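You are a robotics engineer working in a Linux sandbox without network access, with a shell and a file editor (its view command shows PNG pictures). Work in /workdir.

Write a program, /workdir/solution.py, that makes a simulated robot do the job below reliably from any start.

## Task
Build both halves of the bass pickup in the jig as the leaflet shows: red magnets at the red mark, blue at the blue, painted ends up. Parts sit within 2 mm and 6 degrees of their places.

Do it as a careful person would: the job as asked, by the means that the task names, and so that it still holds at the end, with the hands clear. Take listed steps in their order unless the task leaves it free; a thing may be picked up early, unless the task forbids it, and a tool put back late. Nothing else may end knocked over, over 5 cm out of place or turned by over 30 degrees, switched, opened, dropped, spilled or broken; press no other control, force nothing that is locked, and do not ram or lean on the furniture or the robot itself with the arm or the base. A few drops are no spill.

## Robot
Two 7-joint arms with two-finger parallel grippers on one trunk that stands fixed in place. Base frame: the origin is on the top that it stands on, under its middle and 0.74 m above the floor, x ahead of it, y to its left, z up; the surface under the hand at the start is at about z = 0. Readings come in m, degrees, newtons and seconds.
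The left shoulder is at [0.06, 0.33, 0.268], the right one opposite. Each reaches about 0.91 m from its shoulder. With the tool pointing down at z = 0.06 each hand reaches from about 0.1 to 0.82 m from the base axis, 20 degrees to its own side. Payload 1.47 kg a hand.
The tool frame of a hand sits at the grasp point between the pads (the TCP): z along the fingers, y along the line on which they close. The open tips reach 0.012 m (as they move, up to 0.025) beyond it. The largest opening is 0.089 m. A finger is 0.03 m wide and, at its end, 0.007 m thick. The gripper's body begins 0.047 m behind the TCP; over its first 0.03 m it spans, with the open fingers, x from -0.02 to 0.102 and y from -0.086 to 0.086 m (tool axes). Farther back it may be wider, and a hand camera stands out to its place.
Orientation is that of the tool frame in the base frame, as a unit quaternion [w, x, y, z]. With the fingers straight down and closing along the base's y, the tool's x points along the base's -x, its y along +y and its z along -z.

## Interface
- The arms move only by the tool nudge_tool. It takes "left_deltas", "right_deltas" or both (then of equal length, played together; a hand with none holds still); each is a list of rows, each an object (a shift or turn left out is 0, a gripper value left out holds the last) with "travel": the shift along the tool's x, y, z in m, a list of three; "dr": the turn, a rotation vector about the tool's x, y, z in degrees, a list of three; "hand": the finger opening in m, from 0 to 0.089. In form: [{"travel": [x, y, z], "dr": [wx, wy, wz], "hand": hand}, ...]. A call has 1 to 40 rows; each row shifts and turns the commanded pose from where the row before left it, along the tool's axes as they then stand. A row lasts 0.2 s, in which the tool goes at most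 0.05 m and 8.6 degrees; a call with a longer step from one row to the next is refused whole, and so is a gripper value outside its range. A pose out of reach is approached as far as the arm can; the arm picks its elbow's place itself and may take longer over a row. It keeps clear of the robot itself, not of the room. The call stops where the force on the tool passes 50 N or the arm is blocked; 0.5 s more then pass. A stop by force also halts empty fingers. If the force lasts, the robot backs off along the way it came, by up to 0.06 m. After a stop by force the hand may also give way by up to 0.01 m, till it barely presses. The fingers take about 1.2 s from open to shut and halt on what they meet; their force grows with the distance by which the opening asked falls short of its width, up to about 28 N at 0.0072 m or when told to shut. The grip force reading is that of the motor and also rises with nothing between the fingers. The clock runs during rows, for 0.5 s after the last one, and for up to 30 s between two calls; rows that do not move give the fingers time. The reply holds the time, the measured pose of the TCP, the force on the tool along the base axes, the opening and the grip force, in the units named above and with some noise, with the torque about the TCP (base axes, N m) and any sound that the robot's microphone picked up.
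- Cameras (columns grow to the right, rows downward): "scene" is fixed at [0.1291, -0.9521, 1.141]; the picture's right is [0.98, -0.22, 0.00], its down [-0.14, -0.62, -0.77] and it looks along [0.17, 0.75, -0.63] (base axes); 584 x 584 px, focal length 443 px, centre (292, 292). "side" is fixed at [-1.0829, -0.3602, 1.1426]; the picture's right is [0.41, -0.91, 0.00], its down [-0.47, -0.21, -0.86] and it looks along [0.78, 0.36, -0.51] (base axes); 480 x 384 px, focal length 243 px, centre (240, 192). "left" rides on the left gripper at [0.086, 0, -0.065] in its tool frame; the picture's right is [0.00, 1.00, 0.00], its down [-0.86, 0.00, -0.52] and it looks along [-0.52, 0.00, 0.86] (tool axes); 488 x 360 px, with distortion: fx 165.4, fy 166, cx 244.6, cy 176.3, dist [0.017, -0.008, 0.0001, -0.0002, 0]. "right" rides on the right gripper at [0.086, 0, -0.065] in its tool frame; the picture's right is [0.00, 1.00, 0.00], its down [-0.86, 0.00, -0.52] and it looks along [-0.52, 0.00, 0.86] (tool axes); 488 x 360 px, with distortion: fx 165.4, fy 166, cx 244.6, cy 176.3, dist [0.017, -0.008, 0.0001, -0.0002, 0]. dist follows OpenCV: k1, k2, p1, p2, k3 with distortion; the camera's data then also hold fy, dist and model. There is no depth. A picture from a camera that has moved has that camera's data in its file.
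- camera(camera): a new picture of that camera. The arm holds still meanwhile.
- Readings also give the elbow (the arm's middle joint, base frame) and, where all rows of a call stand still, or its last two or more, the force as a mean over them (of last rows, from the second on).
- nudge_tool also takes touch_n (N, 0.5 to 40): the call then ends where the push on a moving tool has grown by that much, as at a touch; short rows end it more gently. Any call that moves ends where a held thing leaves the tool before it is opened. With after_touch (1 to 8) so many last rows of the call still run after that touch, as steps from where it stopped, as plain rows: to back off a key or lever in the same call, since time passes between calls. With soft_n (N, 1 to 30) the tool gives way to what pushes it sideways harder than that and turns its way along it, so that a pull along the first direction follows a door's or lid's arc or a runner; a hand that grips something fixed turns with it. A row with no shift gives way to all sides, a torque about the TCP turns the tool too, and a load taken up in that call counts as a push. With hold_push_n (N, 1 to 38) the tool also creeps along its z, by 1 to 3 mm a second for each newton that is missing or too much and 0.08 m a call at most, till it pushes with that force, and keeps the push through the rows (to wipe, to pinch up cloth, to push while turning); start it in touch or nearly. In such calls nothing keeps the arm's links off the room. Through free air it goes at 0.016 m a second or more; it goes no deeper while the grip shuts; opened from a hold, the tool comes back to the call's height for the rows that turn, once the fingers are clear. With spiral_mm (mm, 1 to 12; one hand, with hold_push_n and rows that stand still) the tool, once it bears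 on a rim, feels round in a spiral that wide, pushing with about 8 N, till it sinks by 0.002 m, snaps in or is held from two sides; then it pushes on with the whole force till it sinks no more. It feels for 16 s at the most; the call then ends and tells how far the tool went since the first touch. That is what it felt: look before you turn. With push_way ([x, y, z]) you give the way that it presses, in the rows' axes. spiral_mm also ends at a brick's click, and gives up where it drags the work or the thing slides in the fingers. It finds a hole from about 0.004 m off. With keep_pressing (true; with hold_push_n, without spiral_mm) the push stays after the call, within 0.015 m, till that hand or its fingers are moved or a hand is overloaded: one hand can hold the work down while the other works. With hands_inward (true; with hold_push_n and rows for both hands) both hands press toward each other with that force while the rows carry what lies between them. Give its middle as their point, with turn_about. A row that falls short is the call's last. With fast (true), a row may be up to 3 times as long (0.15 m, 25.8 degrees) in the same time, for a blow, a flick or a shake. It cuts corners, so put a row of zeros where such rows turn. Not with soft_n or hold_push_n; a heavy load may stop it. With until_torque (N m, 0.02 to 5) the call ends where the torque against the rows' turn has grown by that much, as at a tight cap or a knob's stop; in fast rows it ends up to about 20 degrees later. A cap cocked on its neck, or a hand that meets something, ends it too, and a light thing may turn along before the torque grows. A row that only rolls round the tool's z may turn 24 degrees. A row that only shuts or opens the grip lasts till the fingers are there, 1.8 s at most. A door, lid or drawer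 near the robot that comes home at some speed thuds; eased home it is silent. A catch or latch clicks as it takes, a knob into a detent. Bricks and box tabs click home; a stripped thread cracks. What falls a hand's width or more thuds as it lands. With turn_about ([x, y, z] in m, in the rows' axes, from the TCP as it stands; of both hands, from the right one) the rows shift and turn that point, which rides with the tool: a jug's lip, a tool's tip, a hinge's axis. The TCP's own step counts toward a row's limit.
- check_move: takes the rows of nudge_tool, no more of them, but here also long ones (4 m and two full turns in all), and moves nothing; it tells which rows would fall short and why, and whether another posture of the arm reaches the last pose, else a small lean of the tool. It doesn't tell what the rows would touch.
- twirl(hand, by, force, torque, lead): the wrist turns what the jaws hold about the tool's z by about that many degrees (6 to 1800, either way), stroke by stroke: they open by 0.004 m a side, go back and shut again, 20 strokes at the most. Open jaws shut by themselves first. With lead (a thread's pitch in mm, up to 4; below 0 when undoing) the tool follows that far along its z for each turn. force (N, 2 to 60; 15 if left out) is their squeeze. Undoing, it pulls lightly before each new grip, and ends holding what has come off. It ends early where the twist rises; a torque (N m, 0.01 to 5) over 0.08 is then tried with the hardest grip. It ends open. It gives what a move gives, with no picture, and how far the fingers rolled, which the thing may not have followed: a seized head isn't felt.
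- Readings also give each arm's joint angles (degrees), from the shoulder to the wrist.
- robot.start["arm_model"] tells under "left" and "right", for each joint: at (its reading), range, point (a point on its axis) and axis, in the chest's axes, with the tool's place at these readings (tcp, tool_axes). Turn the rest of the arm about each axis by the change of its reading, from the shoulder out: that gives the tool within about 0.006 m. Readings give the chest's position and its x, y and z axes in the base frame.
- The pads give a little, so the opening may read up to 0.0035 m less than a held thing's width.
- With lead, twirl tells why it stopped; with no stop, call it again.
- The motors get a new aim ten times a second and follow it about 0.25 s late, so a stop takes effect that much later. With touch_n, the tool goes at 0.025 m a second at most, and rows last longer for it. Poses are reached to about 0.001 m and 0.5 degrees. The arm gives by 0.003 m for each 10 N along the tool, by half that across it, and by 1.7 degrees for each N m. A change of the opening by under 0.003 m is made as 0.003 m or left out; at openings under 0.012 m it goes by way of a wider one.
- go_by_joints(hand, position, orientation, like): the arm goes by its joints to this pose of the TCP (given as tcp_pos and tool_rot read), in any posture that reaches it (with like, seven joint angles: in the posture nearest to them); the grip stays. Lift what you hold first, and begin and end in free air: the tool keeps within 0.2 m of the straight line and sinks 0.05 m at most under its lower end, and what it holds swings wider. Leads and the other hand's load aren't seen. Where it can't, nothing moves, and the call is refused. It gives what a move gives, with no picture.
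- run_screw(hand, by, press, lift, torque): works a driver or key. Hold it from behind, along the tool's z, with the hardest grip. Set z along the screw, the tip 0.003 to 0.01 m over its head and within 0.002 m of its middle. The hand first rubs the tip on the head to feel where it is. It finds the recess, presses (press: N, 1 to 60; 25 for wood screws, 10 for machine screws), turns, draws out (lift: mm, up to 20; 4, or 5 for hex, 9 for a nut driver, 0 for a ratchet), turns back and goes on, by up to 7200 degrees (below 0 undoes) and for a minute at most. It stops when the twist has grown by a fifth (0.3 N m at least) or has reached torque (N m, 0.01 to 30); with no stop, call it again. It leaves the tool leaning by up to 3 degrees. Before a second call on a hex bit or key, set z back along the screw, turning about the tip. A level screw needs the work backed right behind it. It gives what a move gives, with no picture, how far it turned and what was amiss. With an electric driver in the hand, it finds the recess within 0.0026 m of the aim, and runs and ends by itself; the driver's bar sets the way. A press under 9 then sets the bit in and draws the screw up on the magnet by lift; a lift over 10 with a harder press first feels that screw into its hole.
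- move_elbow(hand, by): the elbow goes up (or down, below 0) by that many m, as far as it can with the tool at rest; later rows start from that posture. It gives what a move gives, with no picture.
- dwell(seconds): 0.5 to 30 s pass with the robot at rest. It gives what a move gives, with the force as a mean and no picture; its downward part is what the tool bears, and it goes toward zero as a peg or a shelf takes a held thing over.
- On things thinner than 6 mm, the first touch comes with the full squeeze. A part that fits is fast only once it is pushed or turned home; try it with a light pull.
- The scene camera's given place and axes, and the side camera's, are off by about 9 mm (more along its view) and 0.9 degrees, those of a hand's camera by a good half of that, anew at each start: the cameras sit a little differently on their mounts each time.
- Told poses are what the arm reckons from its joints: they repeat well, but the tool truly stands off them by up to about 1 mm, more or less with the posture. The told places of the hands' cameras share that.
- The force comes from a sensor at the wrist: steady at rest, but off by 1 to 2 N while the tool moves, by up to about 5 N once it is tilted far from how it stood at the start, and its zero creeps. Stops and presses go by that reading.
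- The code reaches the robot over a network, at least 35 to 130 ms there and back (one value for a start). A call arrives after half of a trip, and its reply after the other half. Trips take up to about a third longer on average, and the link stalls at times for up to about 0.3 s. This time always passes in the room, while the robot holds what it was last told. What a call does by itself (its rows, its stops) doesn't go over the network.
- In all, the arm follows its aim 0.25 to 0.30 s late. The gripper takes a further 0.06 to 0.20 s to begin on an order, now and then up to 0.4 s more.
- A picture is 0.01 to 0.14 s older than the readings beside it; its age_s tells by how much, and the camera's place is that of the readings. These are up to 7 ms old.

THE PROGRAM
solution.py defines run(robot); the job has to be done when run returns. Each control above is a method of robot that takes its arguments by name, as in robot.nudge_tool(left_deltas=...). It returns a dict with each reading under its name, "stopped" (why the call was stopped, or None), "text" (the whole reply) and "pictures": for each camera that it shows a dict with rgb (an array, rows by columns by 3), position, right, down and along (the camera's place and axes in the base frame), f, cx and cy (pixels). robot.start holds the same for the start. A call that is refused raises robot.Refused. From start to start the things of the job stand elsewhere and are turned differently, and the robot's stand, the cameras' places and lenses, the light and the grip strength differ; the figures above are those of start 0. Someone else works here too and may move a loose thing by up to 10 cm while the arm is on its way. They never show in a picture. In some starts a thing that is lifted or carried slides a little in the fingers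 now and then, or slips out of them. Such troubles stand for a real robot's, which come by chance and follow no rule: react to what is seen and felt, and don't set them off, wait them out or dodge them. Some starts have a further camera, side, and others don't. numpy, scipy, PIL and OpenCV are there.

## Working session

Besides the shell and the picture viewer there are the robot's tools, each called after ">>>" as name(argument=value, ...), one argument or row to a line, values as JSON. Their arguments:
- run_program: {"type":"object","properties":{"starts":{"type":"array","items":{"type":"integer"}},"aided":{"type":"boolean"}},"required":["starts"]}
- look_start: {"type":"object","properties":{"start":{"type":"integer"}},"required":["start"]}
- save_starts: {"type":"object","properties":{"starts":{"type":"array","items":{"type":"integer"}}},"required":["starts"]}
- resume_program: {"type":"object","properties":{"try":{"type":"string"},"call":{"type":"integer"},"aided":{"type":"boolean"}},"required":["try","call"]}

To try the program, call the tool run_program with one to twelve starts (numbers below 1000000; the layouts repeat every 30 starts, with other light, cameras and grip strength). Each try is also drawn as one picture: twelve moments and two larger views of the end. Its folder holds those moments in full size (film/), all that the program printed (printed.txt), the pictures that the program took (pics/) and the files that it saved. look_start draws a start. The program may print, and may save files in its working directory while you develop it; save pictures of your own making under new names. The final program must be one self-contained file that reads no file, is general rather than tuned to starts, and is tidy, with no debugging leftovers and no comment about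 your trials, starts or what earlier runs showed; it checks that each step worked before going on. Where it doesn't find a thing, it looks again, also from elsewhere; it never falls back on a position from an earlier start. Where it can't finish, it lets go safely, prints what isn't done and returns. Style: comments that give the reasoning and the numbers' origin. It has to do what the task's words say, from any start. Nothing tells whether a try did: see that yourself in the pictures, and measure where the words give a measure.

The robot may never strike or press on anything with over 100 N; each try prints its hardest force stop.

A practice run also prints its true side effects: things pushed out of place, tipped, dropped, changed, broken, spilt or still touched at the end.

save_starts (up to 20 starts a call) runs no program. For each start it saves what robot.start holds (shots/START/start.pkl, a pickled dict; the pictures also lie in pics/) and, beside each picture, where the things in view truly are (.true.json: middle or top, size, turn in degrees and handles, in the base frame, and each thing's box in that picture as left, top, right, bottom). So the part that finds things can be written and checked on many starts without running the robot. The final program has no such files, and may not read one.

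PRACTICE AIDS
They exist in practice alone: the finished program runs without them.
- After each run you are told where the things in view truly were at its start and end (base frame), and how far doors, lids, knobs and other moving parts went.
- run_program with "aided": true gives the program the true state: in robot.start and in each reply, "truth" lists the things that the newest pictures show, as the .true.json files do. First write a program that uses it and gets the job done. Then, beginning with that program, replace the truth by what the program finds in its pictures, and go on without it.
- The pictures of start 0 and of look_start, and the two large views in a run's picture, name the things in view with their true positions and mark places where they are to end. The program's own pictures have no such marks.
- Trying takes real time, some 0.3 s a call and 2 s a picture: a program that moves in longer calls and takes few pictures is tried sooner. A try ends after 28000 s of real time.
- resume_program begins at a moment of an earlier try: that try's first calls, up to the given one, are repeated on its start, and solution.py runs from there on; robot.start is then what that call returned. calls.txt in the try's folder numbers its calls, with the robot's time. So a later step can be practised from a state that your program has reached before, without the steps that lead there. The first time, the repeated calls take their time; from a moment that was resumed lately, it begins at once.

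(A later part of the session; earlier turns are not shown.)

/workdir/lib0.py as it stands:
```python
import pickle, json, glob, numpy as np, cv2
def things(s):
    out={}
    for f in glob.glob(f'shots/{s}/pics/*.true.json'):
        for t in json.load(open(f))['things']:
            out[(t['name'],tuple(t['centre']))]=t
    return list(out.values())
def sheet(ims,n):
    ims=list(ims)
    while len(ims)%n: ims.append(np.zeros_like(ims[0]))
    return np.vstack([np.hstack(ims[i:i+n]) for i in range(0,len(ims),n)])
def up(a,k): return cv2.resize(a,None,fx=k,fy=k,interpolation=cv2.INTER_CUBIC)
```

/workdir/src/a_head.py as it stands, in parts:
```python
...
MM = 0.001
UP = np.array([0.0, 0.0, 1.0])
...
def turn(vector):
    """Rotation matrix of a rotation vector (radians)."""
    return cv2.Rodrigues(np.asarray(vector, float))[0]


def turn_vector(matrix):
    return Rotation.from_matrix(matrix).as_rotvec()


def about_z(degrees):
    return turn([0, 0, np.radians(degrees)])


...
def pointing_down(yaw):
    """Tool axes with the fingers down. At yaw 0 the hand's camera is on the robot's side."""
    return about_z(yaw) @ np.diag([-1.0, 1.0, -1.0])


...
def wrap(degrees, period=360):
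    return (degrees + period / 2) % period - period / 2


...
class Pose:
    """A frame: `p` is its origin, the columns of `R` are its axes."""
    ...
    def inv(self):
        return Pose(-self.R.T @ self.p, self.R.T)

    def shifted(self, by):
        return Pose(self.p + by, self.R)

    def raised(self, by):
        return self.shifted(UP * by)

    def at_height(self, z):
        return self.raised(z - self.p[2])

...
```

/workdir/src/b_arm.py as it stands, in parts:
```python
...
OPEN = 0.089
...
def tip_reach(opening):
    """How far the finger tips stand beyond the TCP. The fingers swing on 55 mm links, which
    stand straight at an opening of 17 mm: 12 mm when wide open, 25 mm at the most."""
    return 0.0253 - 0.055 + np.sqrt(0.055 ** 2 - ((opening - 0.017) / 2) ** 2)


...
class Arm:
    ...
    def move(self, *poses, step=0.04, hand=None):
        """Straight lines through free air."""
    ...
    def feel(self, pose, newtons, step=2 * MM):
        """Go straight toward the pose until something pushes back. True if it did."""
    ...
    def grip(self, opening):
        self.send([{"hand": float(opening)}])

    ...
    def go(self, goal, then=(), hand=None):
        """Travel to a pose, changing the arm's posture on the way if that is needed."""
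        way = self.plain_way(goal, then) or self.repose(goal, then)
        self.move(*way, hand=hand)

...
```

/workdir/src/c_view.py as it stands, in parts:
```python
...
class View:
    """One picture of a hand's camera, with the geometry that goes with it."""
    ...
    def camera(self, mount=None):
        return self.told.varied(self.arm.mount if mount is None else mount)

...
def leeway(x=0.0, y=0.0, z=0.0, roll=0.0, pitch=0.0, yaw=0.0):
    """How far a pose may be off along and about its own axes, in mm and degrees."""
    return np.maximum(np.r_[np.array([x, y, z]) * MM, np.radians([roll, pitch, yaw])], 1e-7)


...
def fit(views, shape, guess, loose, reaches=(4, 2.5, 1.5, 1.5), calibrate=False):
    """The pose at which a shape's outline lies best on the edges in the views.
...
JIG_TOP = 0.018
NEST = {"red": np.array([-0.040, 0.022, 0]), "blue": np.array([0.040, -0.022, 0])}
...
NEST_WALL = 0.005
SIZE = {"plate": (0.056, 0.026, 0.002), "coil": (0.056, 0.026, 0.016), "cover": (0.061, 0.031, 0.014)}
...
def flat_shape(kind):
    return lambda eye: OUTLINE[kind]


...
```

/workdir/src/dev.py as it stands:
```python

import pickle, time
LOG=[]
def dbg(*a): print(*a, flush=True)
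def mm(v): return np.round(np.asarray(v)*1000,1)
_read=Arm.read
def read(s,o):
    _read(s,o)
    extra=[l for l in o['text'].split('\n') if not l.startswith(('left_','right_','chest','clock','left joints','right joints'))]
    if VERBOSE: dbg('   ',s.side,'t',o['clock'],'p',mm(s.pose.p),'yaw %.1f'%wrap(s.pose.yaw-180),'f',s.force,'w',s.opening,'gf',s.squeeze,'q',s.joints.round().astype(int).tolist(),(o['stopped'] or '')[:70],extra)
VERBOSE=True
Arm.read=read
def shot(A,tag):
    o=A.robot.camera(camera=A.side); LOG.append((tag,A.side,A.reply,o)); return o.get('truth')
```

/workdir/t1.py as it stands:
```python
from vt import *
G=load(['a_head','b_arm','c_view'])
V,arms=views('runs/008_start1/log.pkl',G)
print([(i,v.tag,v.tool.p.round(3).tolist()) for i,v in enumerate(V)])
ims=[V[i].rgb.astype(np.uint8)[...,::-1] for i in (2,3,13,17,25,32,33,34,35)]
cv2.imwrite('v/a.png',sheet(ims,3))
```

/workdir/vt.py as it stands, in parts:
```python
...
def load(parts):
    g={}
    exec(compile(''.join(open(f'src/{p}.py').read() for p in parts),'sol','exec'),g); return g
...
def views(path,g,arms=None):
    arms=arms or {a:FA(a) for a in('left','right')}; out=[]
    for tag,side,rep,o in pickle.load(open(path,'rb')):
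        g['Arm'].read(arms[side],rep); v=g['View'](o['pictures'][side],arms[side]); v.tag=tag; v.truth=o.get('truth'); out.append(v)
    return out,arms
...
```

View /workdir/v/a.png

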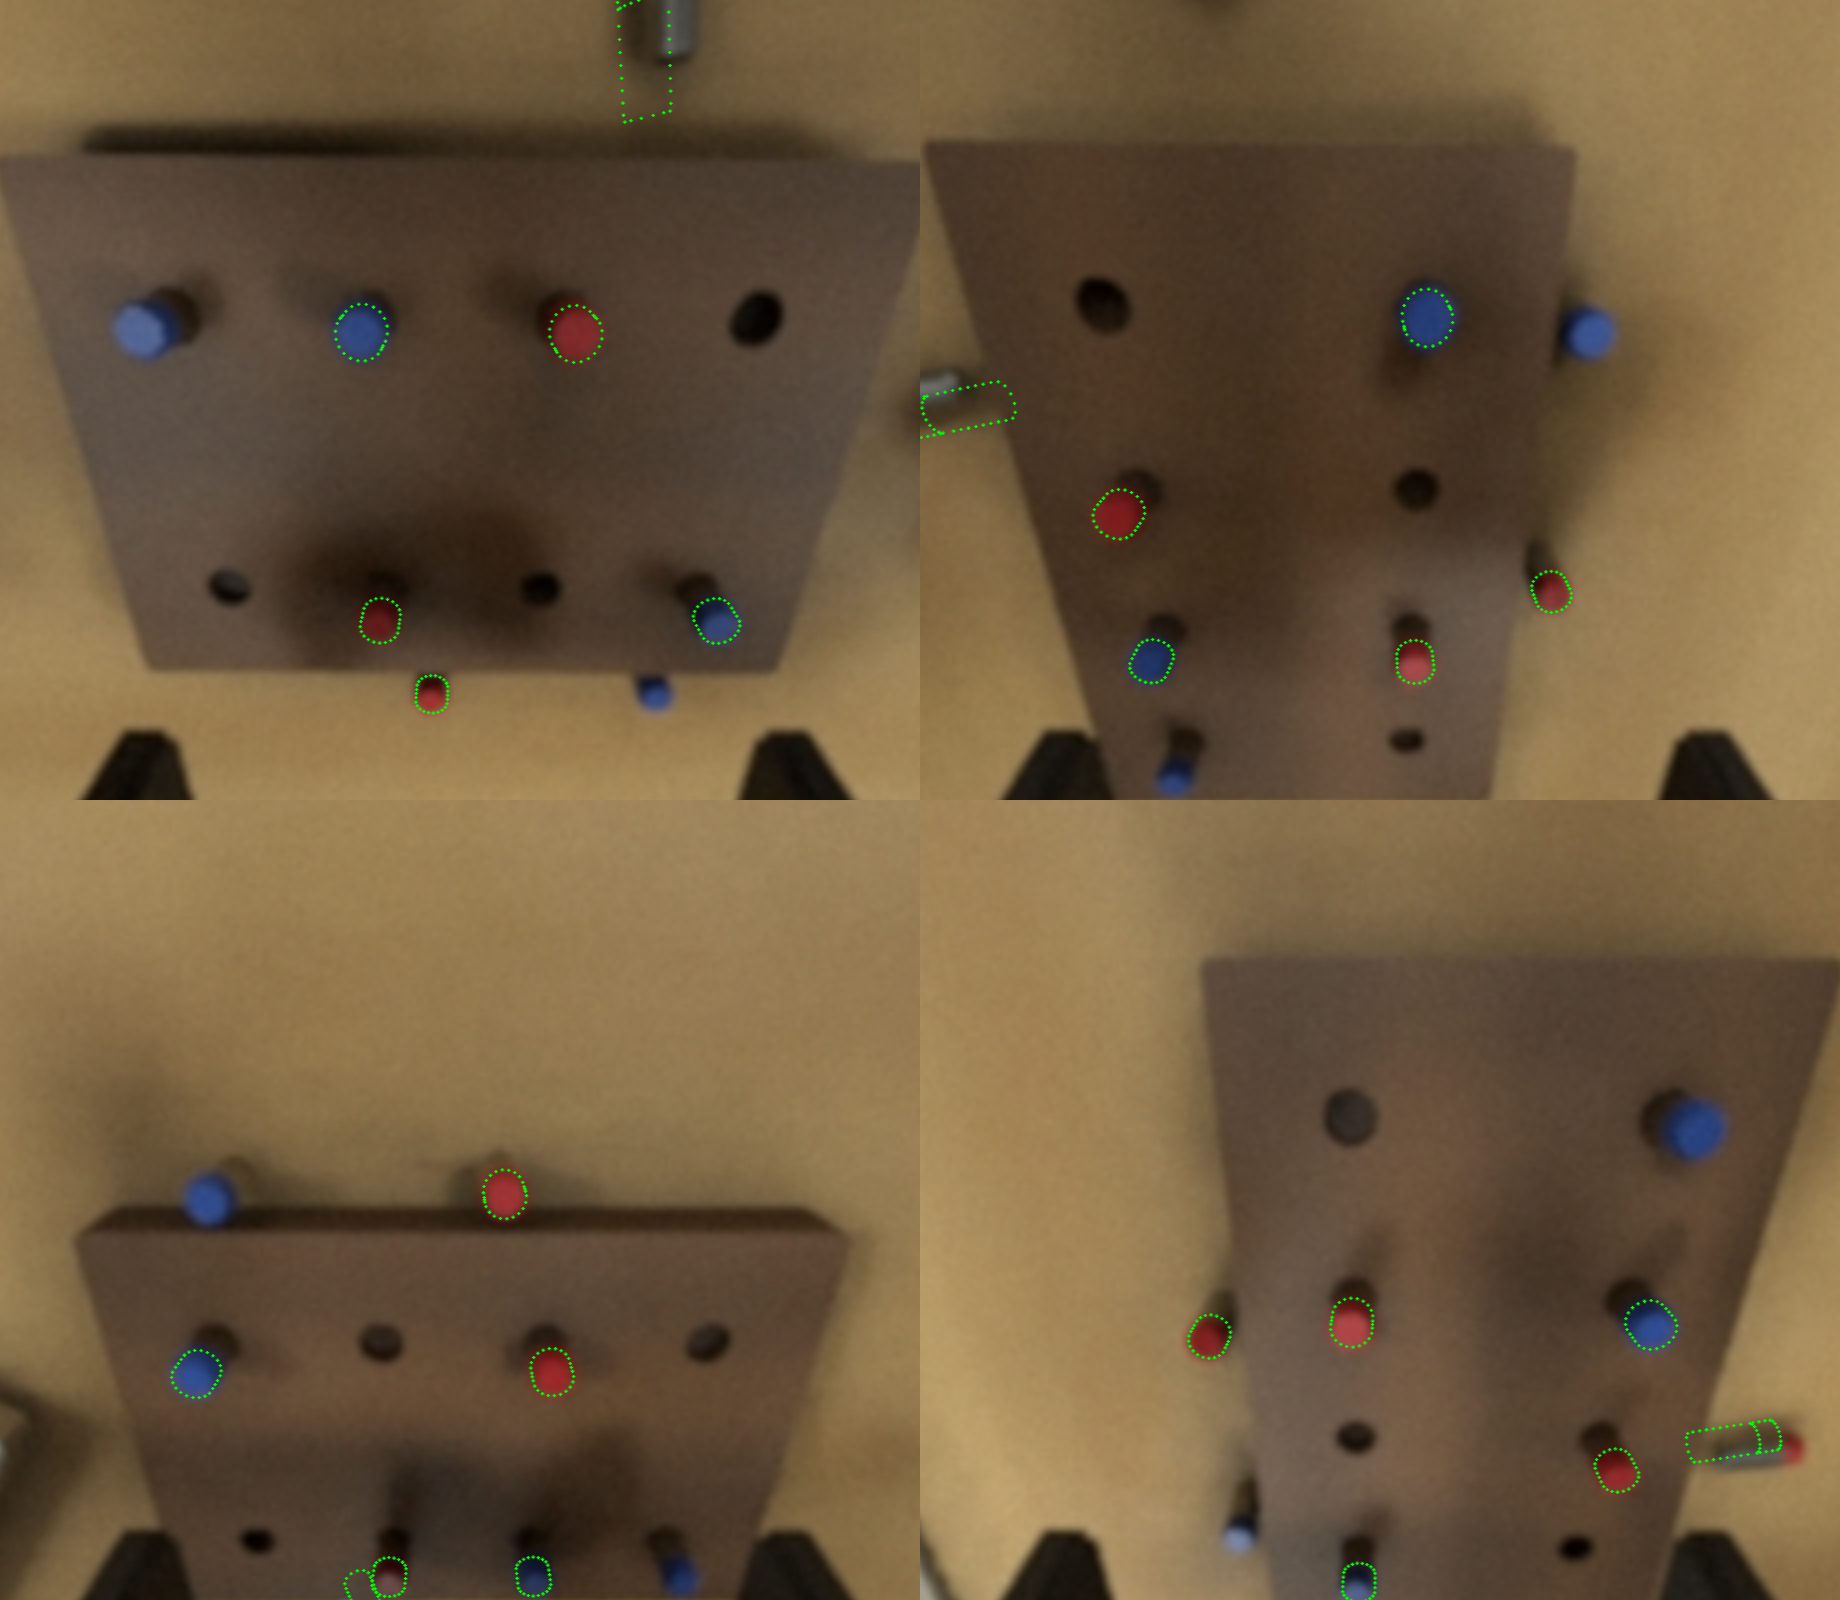

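```bash
cd /workdir; sed -i 's/(2,3,13,17,25,32,33,34,35)/(2,3,13,17,25,26,31,32,33)/' t1.py; python t1.py >/dev/null
```

```text
(no output)
```

View /workdir/v/a.png

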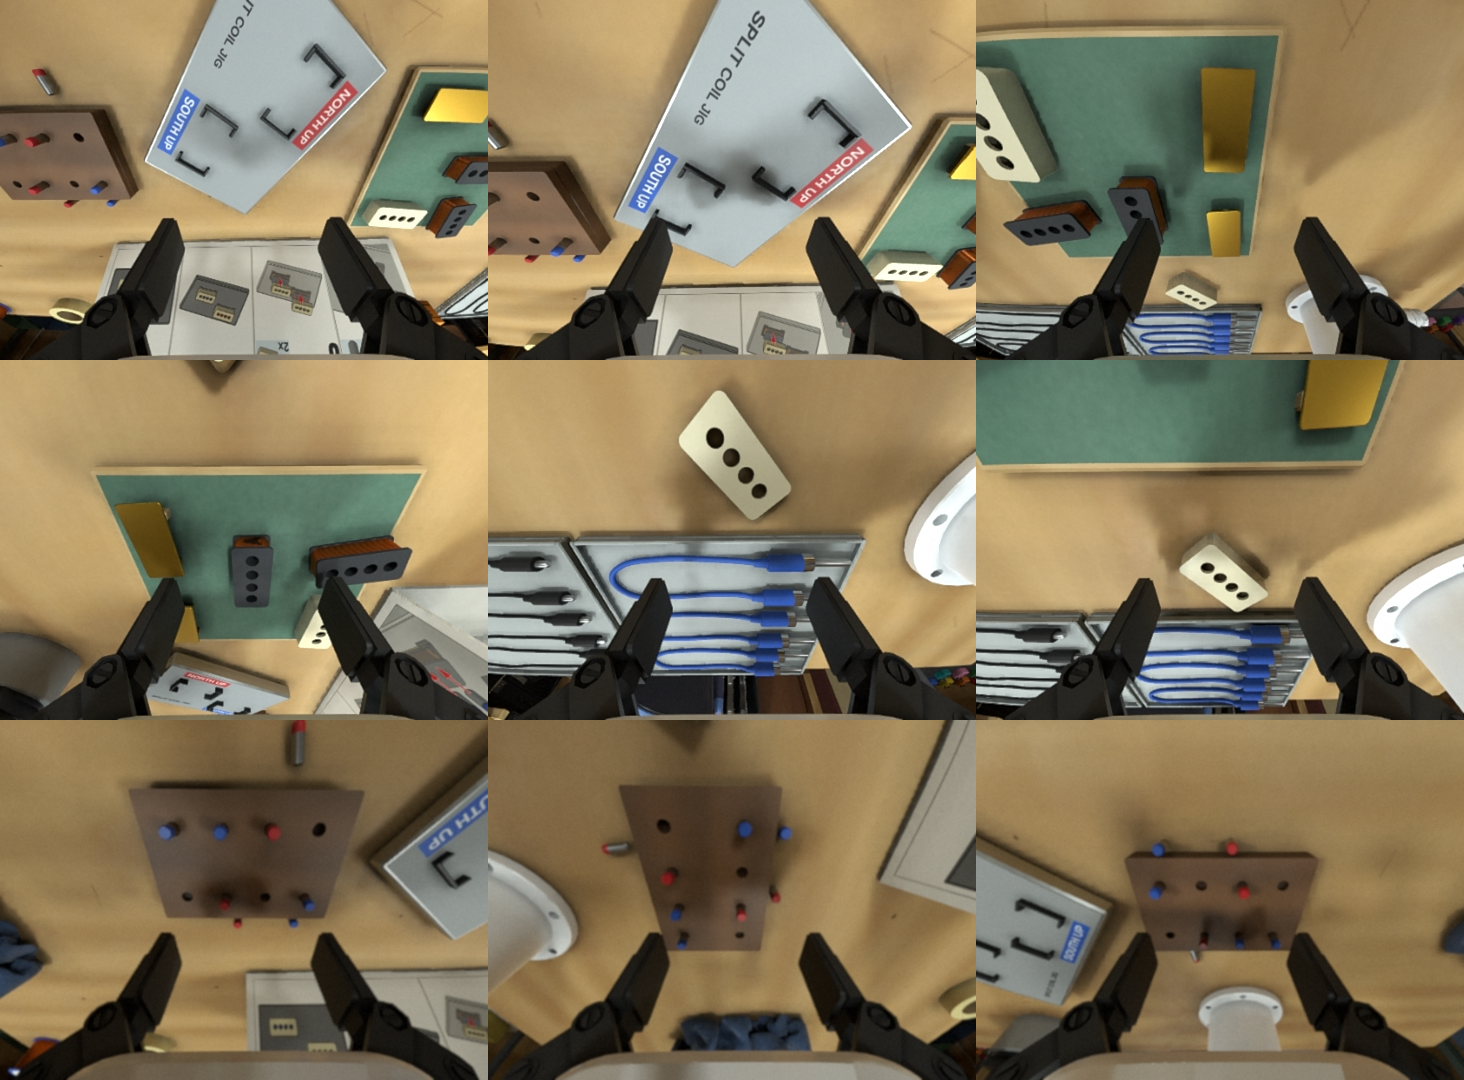

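```bash
cd /workdir; cat > src/dev2.py <<'E'

def look(A,tag=''):
    o=A.robot.camera(camera=A.side); LOG.append((tag,A.side,A.reply,o)); v=View(o['pictures'][A.side],A); v.truth=o.get('truth'); return v
def tpose(t):
    c=np.array(t['centre']); return Pose([c[0],c[1],t['foot_top_z'][1]],about_z(t['yaw']))
def show(n,P): dbg(n,mm(P.p),'yaw %.2f tilt %.2f'%(P.yaw,P.tilt),'match %.2f seen %.2f'%(getattr(P,'match',-1),getattr(P,'seen',-1)))
def calibrate(A,jig,yaws):
    vs=[]
    for y,z in zip(yaws,(0.10,0.06,0.08)):
        Rt=pointing_down(y); A.go(Pose(np.r_[jig.p[:2],z]-Rt[:,0]*0.03,Rt),hand=OPEN); vs.append(look(A,'cal'))
    J=fit(vs,flat_shape('jig'),jig,leeway(10,10,0,0,0,3),(10,8,5,3,2,1.5,1.5),True); show('jig',J); dbg('mount',mm(A.mount[:3]),np.degrees(A.mount[3:]).round(2))
    return J
def gripping(thing,depth,width,flip,along=0):
    R=thing.R@pointing_down(180*flip)
    return Pose(thing.p+thing.R[:,2]*(tip_reach(width)-depth)-R[:,0]*along,R)
def level(P): return Pose(P.p,about_z(P.yaw))
def settle(A,goal,n=3,up=0.005,tol=0.15*MM):
    """come down onto goal; repeat with corrected aim"""
    aim=goal
    for i in range(n):
        A.move(aim.raised(up),aim,step=0.004)
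        e=goal.p-A.pose.p; r=turn_vector(goal.R@A.pose.R.T)
        dbg('   settle err',mm(e),np.degrees(r).round(2))
        if np.linalg.norm(e[:2])<tol and abs(r[2])<np.radians(.2): break
        aim=Pose(aim.p+e,turn(r)@aim.R)
    return aim
def truth_of(v,name):
    for t in v.truth or []:
        if name in t['name']: dbg('     T',t['name'],t['centre'],t['yaw'],t['tilt'],t['foot_top_z'])
E
cat > ex4.py <<'E'
def run(robot):
    global VERBOSE
    t0=time.time()
    VERBOSE=False
    L=Arm(robot,'left'); R=Arm(robot,'right')
    T=robot.start['truth']
    def get(n): return [t for t in T if t['name']==n]
    try:
        R.go(Pose([0.2,-0.62,0.25],pointing_down(-60)))
        jig=tpose(get('pickup jig')[0]).at_height(JIG_TOP)
        jig=calibrate(L,jig,(0,100,200))
        for kind,name,depth,col,idx in (('plate','brass base plate',0.0035,'red',0),('plate','brass base plate',0.0035,'blue',1),('coil','wound coil',0.012,'red',0),('coil','wound coil',0.012,'blue',1)):
            P=tpose(get(name)[idx]); w=SIZE[kind][1]
            flip=0 if -100<wrap(P.yaw)<130 and P.yaw>-60 else 1
            g=gripping(P,depth,w,flip)
            L.go(g.raised(0.025),then=[g],hand=w+0.014)
            v=look(L,kind+'_hover'); P=fit([v],flat_shape(kind),P,leeway(3,3,0.5,0.5,0.5,3)); show('seen',P); truth_of(v,name)
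            g=gripping(level(P),depth,w,flip)
            VERBOSE=True
            L.move(g.raised(0.015)); L.feel(g,3); L.grip(0)
            held=L.pose.inv()@P; show('held0',held)
            L.move(g.raised(0.03))
            VERBOSE=False
            v=look(L,kind+'_held'); H=fit([v],flat_shape(kind),L.pose@held,leeway(2,2,1,2,2,3)); held=L.pose.inv()@H; show('held1',held); truth_of(v,name)
            h=SIZE[kind][2]; rest=h+(0.002 if kind=='coil' else 0)
            def target(jig): return jig@Pose(NEST[col]+UP*rest,about_z(0 if flip==0 else 180))
            rim=(NEST_WALL+h-rest)
            goal=target(jig)@held.inv()
            L.go(goal.raised(rim+0.006),then=[goal])
            v=look(L,kind+'_over'); J=fit([v],flat_shape('jig'),jig,leeway(2,2,0,0,0,1)); show('jig',J)
            H=fit([v],flat_shape(kind),L.pose@held,leeway(1,1,0.5,1,1,1)); held=L.pose.inv()@H; show('held2',held)
            goal=target(J)@held.inv(); show('goal',goal)
            goal=Pose(goal.p,pointing_down(goal.yaw-180)); goal=goal.shifted(target(J).p-goal(held.p))
            offs=[(0,0)] if idx else [(0,0),(.5,0),(1,0),(1.5,0),(-.5,0),(-1,0),(-1.5,0),(0,.5),(0,1),(0,1.5),(0,-.5),(0,-1),(0,-1.5),(0,0)]
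            for o in offs:
                gg=goal.shifted(goal.R@np.r_[o,0]*MM)
                aim=settle(L,gg.raised(rim+0.0015))
                hit=L.feel(L.aim.raised(-rim-0.003),3,step=1*MM)
                dbg('OFF',o,'hit',hit,'rel',mm(goal.R.T@(L.pose.p-goal.p)),'f',(goal.R.T@L.force).round(1),'w',L.opening)
            v=look(L,kind+'_in'); truth_of(v,name); truth_of(v,'jig')
            L.grip(w+0.008); L.move(L.aim.raised(0.03)); v=look(L,kind+'_done'); truth_of(v,name)
            show('final',fit([v],flat_shape(kind),target(J),leeway(2,2,1,2,2,3)))
    except Setback as e: dbg('SETBACK',e)
    pickle.dump(LOG,open('log.pkl','wb'))
    dbg('real',time.time()-t0)
E
cat src/a_head.py src/b_arm.py src/c_view.py src/dev.py src/dev2.py ex4.py > solution.py
```

```text
(no output)
```

>>> run_program(
  starts=[1],
  aided=true,
)

```text
start 1: the program ran to its end; ended at 29 s after 21 calls; force stops 0; side effects: none; picture: runs/009_start1/film.png
truly, at the start (base frame, m): pickup jig middle [0.221, -0.093, 0.012], turned -36.0 degrees; brass base plate middle [0.209, 0.18, 0.017], turned -87.0 degrees; wound coil middle [0.272, 0.154, 0.016], turned -90.0 degrees; pickup cover middle [0.248, 0.296, 0.007], turned 132.0 degrees; north pole magnet middle [0.19, -0.27, 0.004], turned -82.0 degrees; north pole magnet middle [0.234, -0.284, 0.022], turned -90.0 degrees; north pole magnet middle [0.286, -0.316, 0.022], turned -90.0 degrees; north pole magnet middle [0.315, -0.307, 0.01], turned -3.0 degrees; brass base plate middle [0.209, 0.09, 0.017], turned -92.0 degrees; wound coil middle [0.343, 0.164, 0.016], turned 10.0 degrees; pickup cover middle [0.337, 0.09, 0.015], turned -96.0 degrees; south pole magnet middle [0.286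, -0.252, 0.022], turned -90.0 degrees; south pole magnet middle [0.314, -0.256, 0.01], turned 72.0 degrees; south pole magnet middle [0.234, -0.316, 0.022], turned -90.0 degrees; south pole magnet middle [0.234, -0.348, 0.022], turned -90.0 degrees; pickup leaflet middle [0.497, -0.086, 0.133], turned -89.0 degrees
truly, at the end (base frame, m): pickup jig middle [0.221, -0.093, 0.012], turned -36.0 degrees; brass base plate middle [0.198, -0.06, 0.022], turned 117.0 degrees; wound coil middle [0.272, 0.154, 0.016], turned -90.0 degrees; pickup cover middle [0.248, 0.296, 0.007], turned 132.0 degrees; north pole magnet middle [0.19, -0.27, 0.004], turned -82.0 degrees; north pole magnet middle [0.234, -0.284, 0.022], turned -90.0 degrees; north pole magnet middle [0.286, -0.316, 0.022], turned -90.0 degrees; north pole magnet middle [0.315, -0.307, 0.01], turned -3.0 degrees; brass base plate middle [0.209, 0.09, 0.017], turned -92.0 degrees; wound coil middle [0.343, 0.164, 0.016], turned 10.0 degrees; pickup cover middle [0.337, 0.09, 0.015], turned -96.0 degrees; south pole magnet middle [0.286, -0.252, 0.022], turned -90.0 degrees; south pole magnet middle [0.314, -0.256, 0.01], turned 72.0 degrees; south pole magnet middle [0.234, -0.316, 0.022], turned -90.0 degrees; south pole magnet middle [0.234, -0.348, 0.022], turned -90.0 degrees; coil board middle [0.275, 0.135, 0.008], turned -90.0 degrees
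jig [221.7 -93.1  18. ] yaw -35.86 tilt 0.00 match 1.00 seen 0.97
mount [-3.7 -2.4  4.6] [-0.35  0.05  0.08]
seen [209.2 178.9  18.2] yaw -86.85 tilt 0.10 match 1.00 seen 1.00
     T brass base plate [0.209, 0.18, 0.017] -87.0 0 [0.016, 0.018]
     T brass base plate [0.209, 0.09, 0.017] -92.0 0 [0.016, 0.018]
    left t 20.2 p [208.6 179.6  55.7] yaw 93.0 f [-0.1 -0.7 -0.3] w 0.04 gf 0.0 q [59, -36, -21, 179, -20, 37, -29]  []
    left t 22.4 p [209.  179.1  40.9] yaw 93.0 f [-0.1 -0.4 -0.3] w 0.04 gf 0.0 q [59, -30, -21, 180, -21, 31, -29]  []
    left t 23.9 p [209.  179.2  41. ] yaw 93.0 f [ 0.  -0.6  0.2] w 0.026 gf 28.3 q [59, -30, -21, 180, -21, 31, -29]  []
held0 [ 0.4 -0.2 22.8] yaw -0.15 tilt 0.07 match -1.00 seen -1.00
    left t 24.7 p [208.9 179.   70.2] yaw 92.9 f [ 0.1 -0.5 -0.6] w 0.026 gf 28.3 q [60, -40, -22, 178, -21, 42, -28]  []
held1 [-0.4 -0.8 23.2] yaw 0.07 tilt 0.82 match -1.00 seen -1.00
     T brass base plate [0.209, 0.18, 0.046] -87.0 0 [0.045, 0.047]
     T brass base plate [0.209, 0.09, 0.017] -92.0 0 [0.016, 0.018]
SETBACK the left arm was held up: stopped in row 20 (left hand): the held thing left the tool; the commanded pose is now the measured one
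real 70.42130422592163
```

```bash
cd /workdir; cut -c1-260 runs/009_start1/calls.txt | tail -8; cat > t1.py <<'E'
from vt import *
G=load(['a_head','b_arm','c_view'])
V,arms=views('runs/009_start1/log.pkl',G)
ims=[up(V[i].rgb.astype(np.uint8)[...,::-1][100:330,130:360],3) for i in (3,4)]
cv2.imwrite('v/a.png',sheet(ims,2))
E
python t1.py
```

```text
14 19.4 s camera
15 20.2 s nudge_tool
16 22.4 s nudge_tool
17 23.9 s nudge_tool
18 24.7 s nudge_tool
19 24.8 s camera
20 25.0 s check_move
21 29.4 s nudge_tool
```

View /workdir/v/a.png

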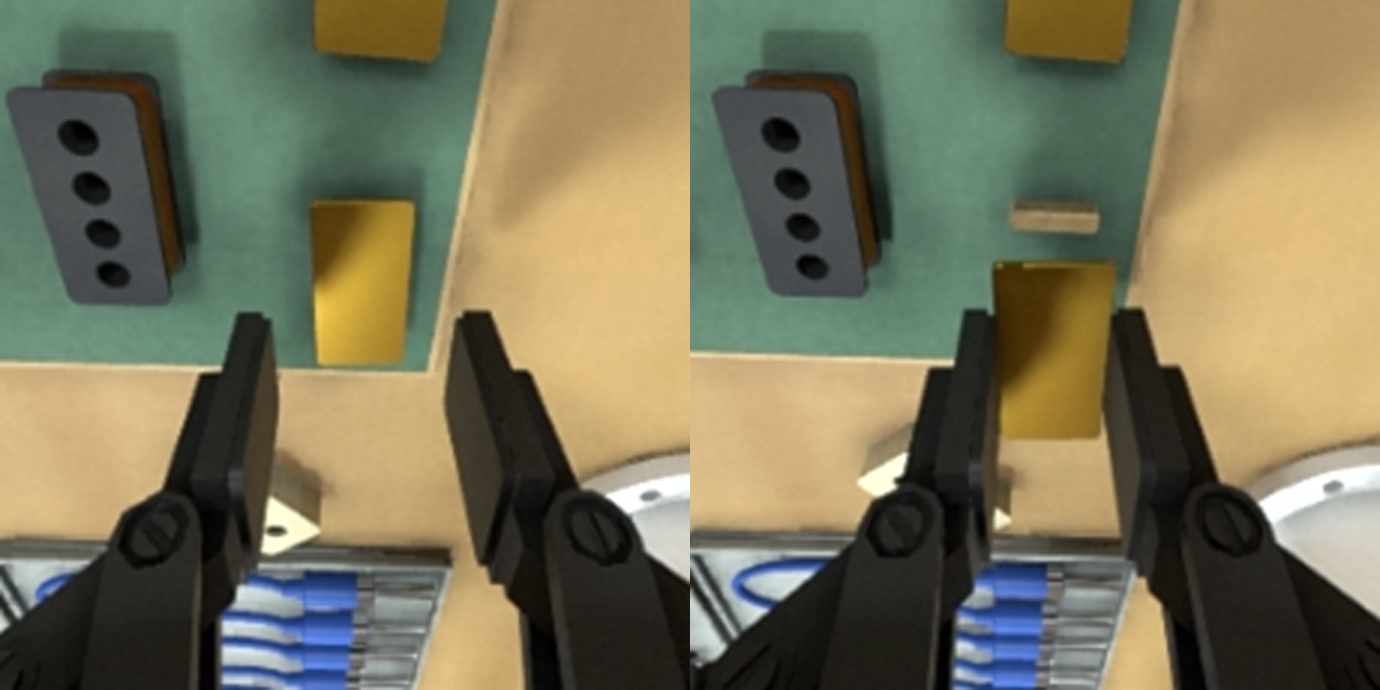

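View /workdir/runs/009_start1/film.png

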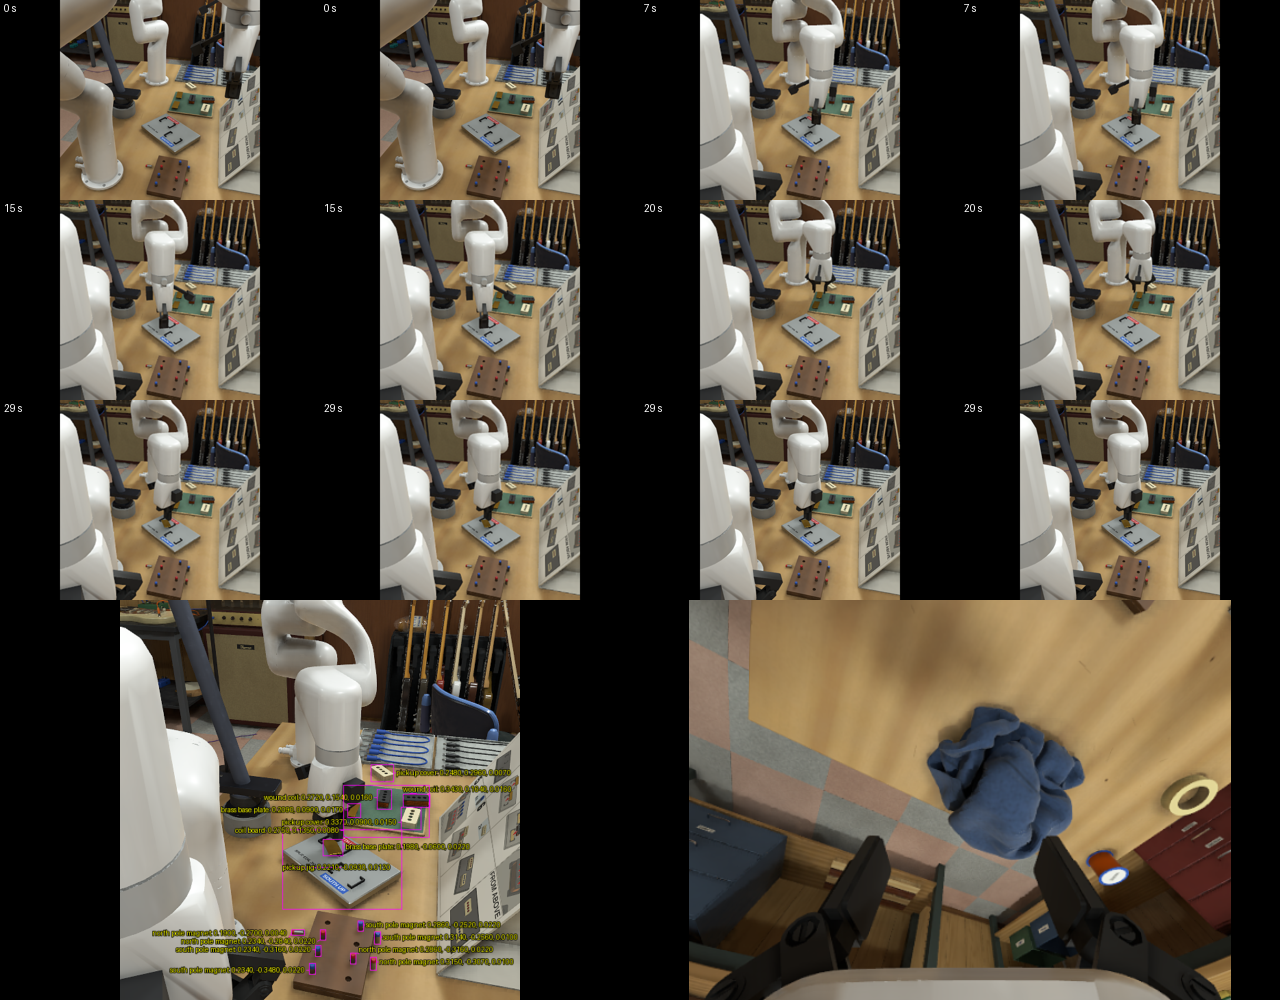

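```bash
cd /workdir; sed -i "s/0.0035,'red'/0.0055,'red'/; s/0.0035,'blue'/0.0055,'blue'/" ex4.py; cat src/a_head.py src/b_arm.py src/c_view.py src/dev.py src/dev2.py ex4.py > solution.py
```

```text
(no output)
```

>>> run_program(
  starts=[1],
  aided=true,
)

```text
start 1: the program ran to its end; ended at 264 s after 190 calls; force stops 0; side effects: none; picture: runs/010_start1/film.png
truly, at the start (base frame, m): pickup jig middle [0.221, -0.093, 0.012], turned -36.0 degrees; brass base plate middle [0.209, 0.18, 0.017], turned -87.0 degrees; wound coil middle [0.272, 0.154, 0.016], turned -90.0 degrees; pickup cover middle [0.248, 0.296, 0.007], turned 132.0 degrees; north pole magnet middle [0.19, -0.27, 0.004], turned -82.0 degrees; north pole magnet middle [0.234, -0.284, 0.022], turned -90.0 degrees; north pole magnet middle [0.286, -0.316, 0.022], turned -90.0 degrees; north pole magnet middle [0.315, -0.307, 0.01], turned -3.0 degrees; brass base plate middle [0.209, 0.09, 0.017], turned -92.0 degrees; wound coil middle [0.343, 0.164, 0.016], turned 10.0 degrees; pickup cover middle [0.337, 0.09, 0.015], turned -96.0 degrees; south pole magnet middle [0.286, -0.252, 0.022], turned -90.0 degrees; south pole magnet middle [0.314, -0.256, 0.01], turned 72.0 degrees; south pole magnet middle [0.234, -0.316, 0.022], turned -90.0 degrees; south pole magnet middle [0.234, -0.348, 0.022], turned -90.0 degrees; pickup leaflet middle [0.497, -0.086, 0.133], turned -89.0 degrees
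truly, at the end (base frame, m): pickup jig middle [0.221, -0.093, 0.012], turned -36.0 degrees; brass base plate middle [0.202, -0.052, 0.019], turned 144.0 degrees; wound coil middle [0.201, -0.052, 0.028], turned 144.0 degrees; pickup cover middle [0.248, 0.296, 0.007], turned 132.0 degrees; north pole magnet middle [0.19, -0.27, 0.004], turned -82.0 degrees; north pole magnet middle [0.234, -0.284, 0.022], turned -90.0 degrees; north pole magnet middle [0.286, -0.316, 0.022], turned -90.0 degrees; north pole magnet middle [0.315, -0.307, 0.01], turned -3.0 degrees; brass base plate middle [0.24, -0.135, 0.019], turned 144.0 degrees; wound coil middle [0.24, -0.134, 0.028], turned -37.0 degrees; pickup cover middle [0.337, 0.09, 0.015], turned -96.0 degrees; south pole magnet middle [0.286, -0.252, 0.022], turned -90.0 degrees; south pole magnet middle [0.314, -0.256, 0.01], turned 72.0 degrees; south pole magnet middle [0.234, -0.316, 0.022], turned -90.0 degrees; south pole magnet middle [0.234, -0.348, 0.022], turned -90.0 degrees; magnet stand middle [0.26, -0.3, 0.009], turned -90.0 degrees
 -0.14]
   settle err [ 0.2 -0.  -0.7] [-0.07  0.14  0.33]
OFF (0, -1.5) hit True rel [-0.  -1.5 -2.9] f [ 0.1 -0.6 -0.5] w 0.026
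   settle err [ 1.6 -0.5  0.2] [-0.04  0.25  0.33]
   settle err [-0.1  0.1 -0.1] [ 0.04 -0.25 -0.14]
   settle err [-0.  -0.2  0.1] [ 0.04 -0.25 -0.14]
OFF (0, 0) hit False rel [-0.1 -0.1  0.2] f [-0.4 -0.1 -1.2] w 0.026
     T wound coil [0.201, -0.052, 0.028] 144.0 0 [0.02, 0.036]
     T wound coil [0.343, 0.164, 0.016] 10.0 0 [0.008, 0.024]
     T pickup jig [0.221, -0.093, 0.012] -36.0 0 [0.0, 0.023]
     T wound coil [0.201, -0.052, 0.028] 144.0 0 [0.02, 0.036]
     T wound coil [0.343, 0.164, 0.016] 10.0 0 [0.008, 0.024]
final [202.5 -51.6  35.6] yaw 144.18 tilt 0.30 match 0.90 seen 1.00
seen [343.6 164.4  23.8] yaw 10.00 tilt 0.13 match 1.00 seen 1.00
     T wound coil [0.201, -0.052, 0.028] 144.0 0 [0.02, 0.036]
     T wound coil [0.343, 0.164, 0.016] 10.0 0 [0.008, 0.024]
    left t 247.1 p [343.1 164.3  51.7] yaw 9.9 f [-0.5 -0.4  0.4] w 0.0397 gf 0.1 q [64, -7, -35, 158, -8, 28, -134]  []
    left t 249.3 p [342.8 164.6  36. ] yaw 9.8 f [-0.3 -0.7  0.2] w 0.0397 gf 0.1 q [65, -3, -35, 158, -4, 25, -137]  []
    left t 250.7 p [342.7 164.7  35.9] yaw 9.8 f [-0.3 -0.4  0. ] w 0.026 gf 27.7 q [65, -3, -35, 158, -4, 25, -137]  []
held0 [-0.9 -0.5 12.1] yaw 179.76 tilt 0.14 match -1.00 seen -1.00
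    left t 251.8 p [343.1 164.2  66.9] yaw 9.8 f [-0.1 -0.6 -0.1] w 0.026 gf 27.7 q [62, -10, -34, 157, -11, 32, -132]  []
held1 [-1.2  0.3 12.5] yaw 179.67 tilt 0.30 match -1.00 seen -1.00
     T wound coil [0.201, -0.052, 0.028] 144.0 0 [0.02, 0.036]
     T wound coil [0.344, 0.164, 0.047] 10.0 0 [0.039, 0.055]
jig [221.8 -92.7  18. ] yaw -35.90 tilt 0.00 match 0.70 seen 0.78
held2 [-1.   1.1 12.6] yaw 179.72 tilt 0.21 match -1.00 seen -1.00
goal [ 239.8 -134.4   48.6] yaw 143.82 tilt 0.21 match -1.00 seen -1.00
   settle err [ 1.1 -0.  -0.3] [-0.07  0.14 -0.07]
   settle err [ 0.5 -0.2  0.9] [-0.11  0.04 -0.07]
   settle err [-0.5 -0.2 -1.1] [ 0.51 -0.29  0.44]
OFF (0, 0) hit False rel [-0.2  0.7  0.3] f [ 0.4 -0.1 -1.4] w 0.026
     T wound coil [0.201, -0.052, 0.028] 144.0 0 [0.02, 0.036]
     T wound coil [0.24, -0.135, 0.028] -37.0 1 [0.02, 0.036]
     T pickup jig [0.221, -0.093, 0.012] -36.0 0 [0.0, 0.023]
     T wound coil [0.201, -0.052, 0.028] 144.0 0 [0.02, 0.036]
     T wound coil [0.24, -0.134, 0.028] -37.0 0 [0.02, 0.036]
final [ 241.7 -134.4   35.8] yaw -36.47 tilt 0.48 match 0.92 seen 1.00
real 937.475004196167
```

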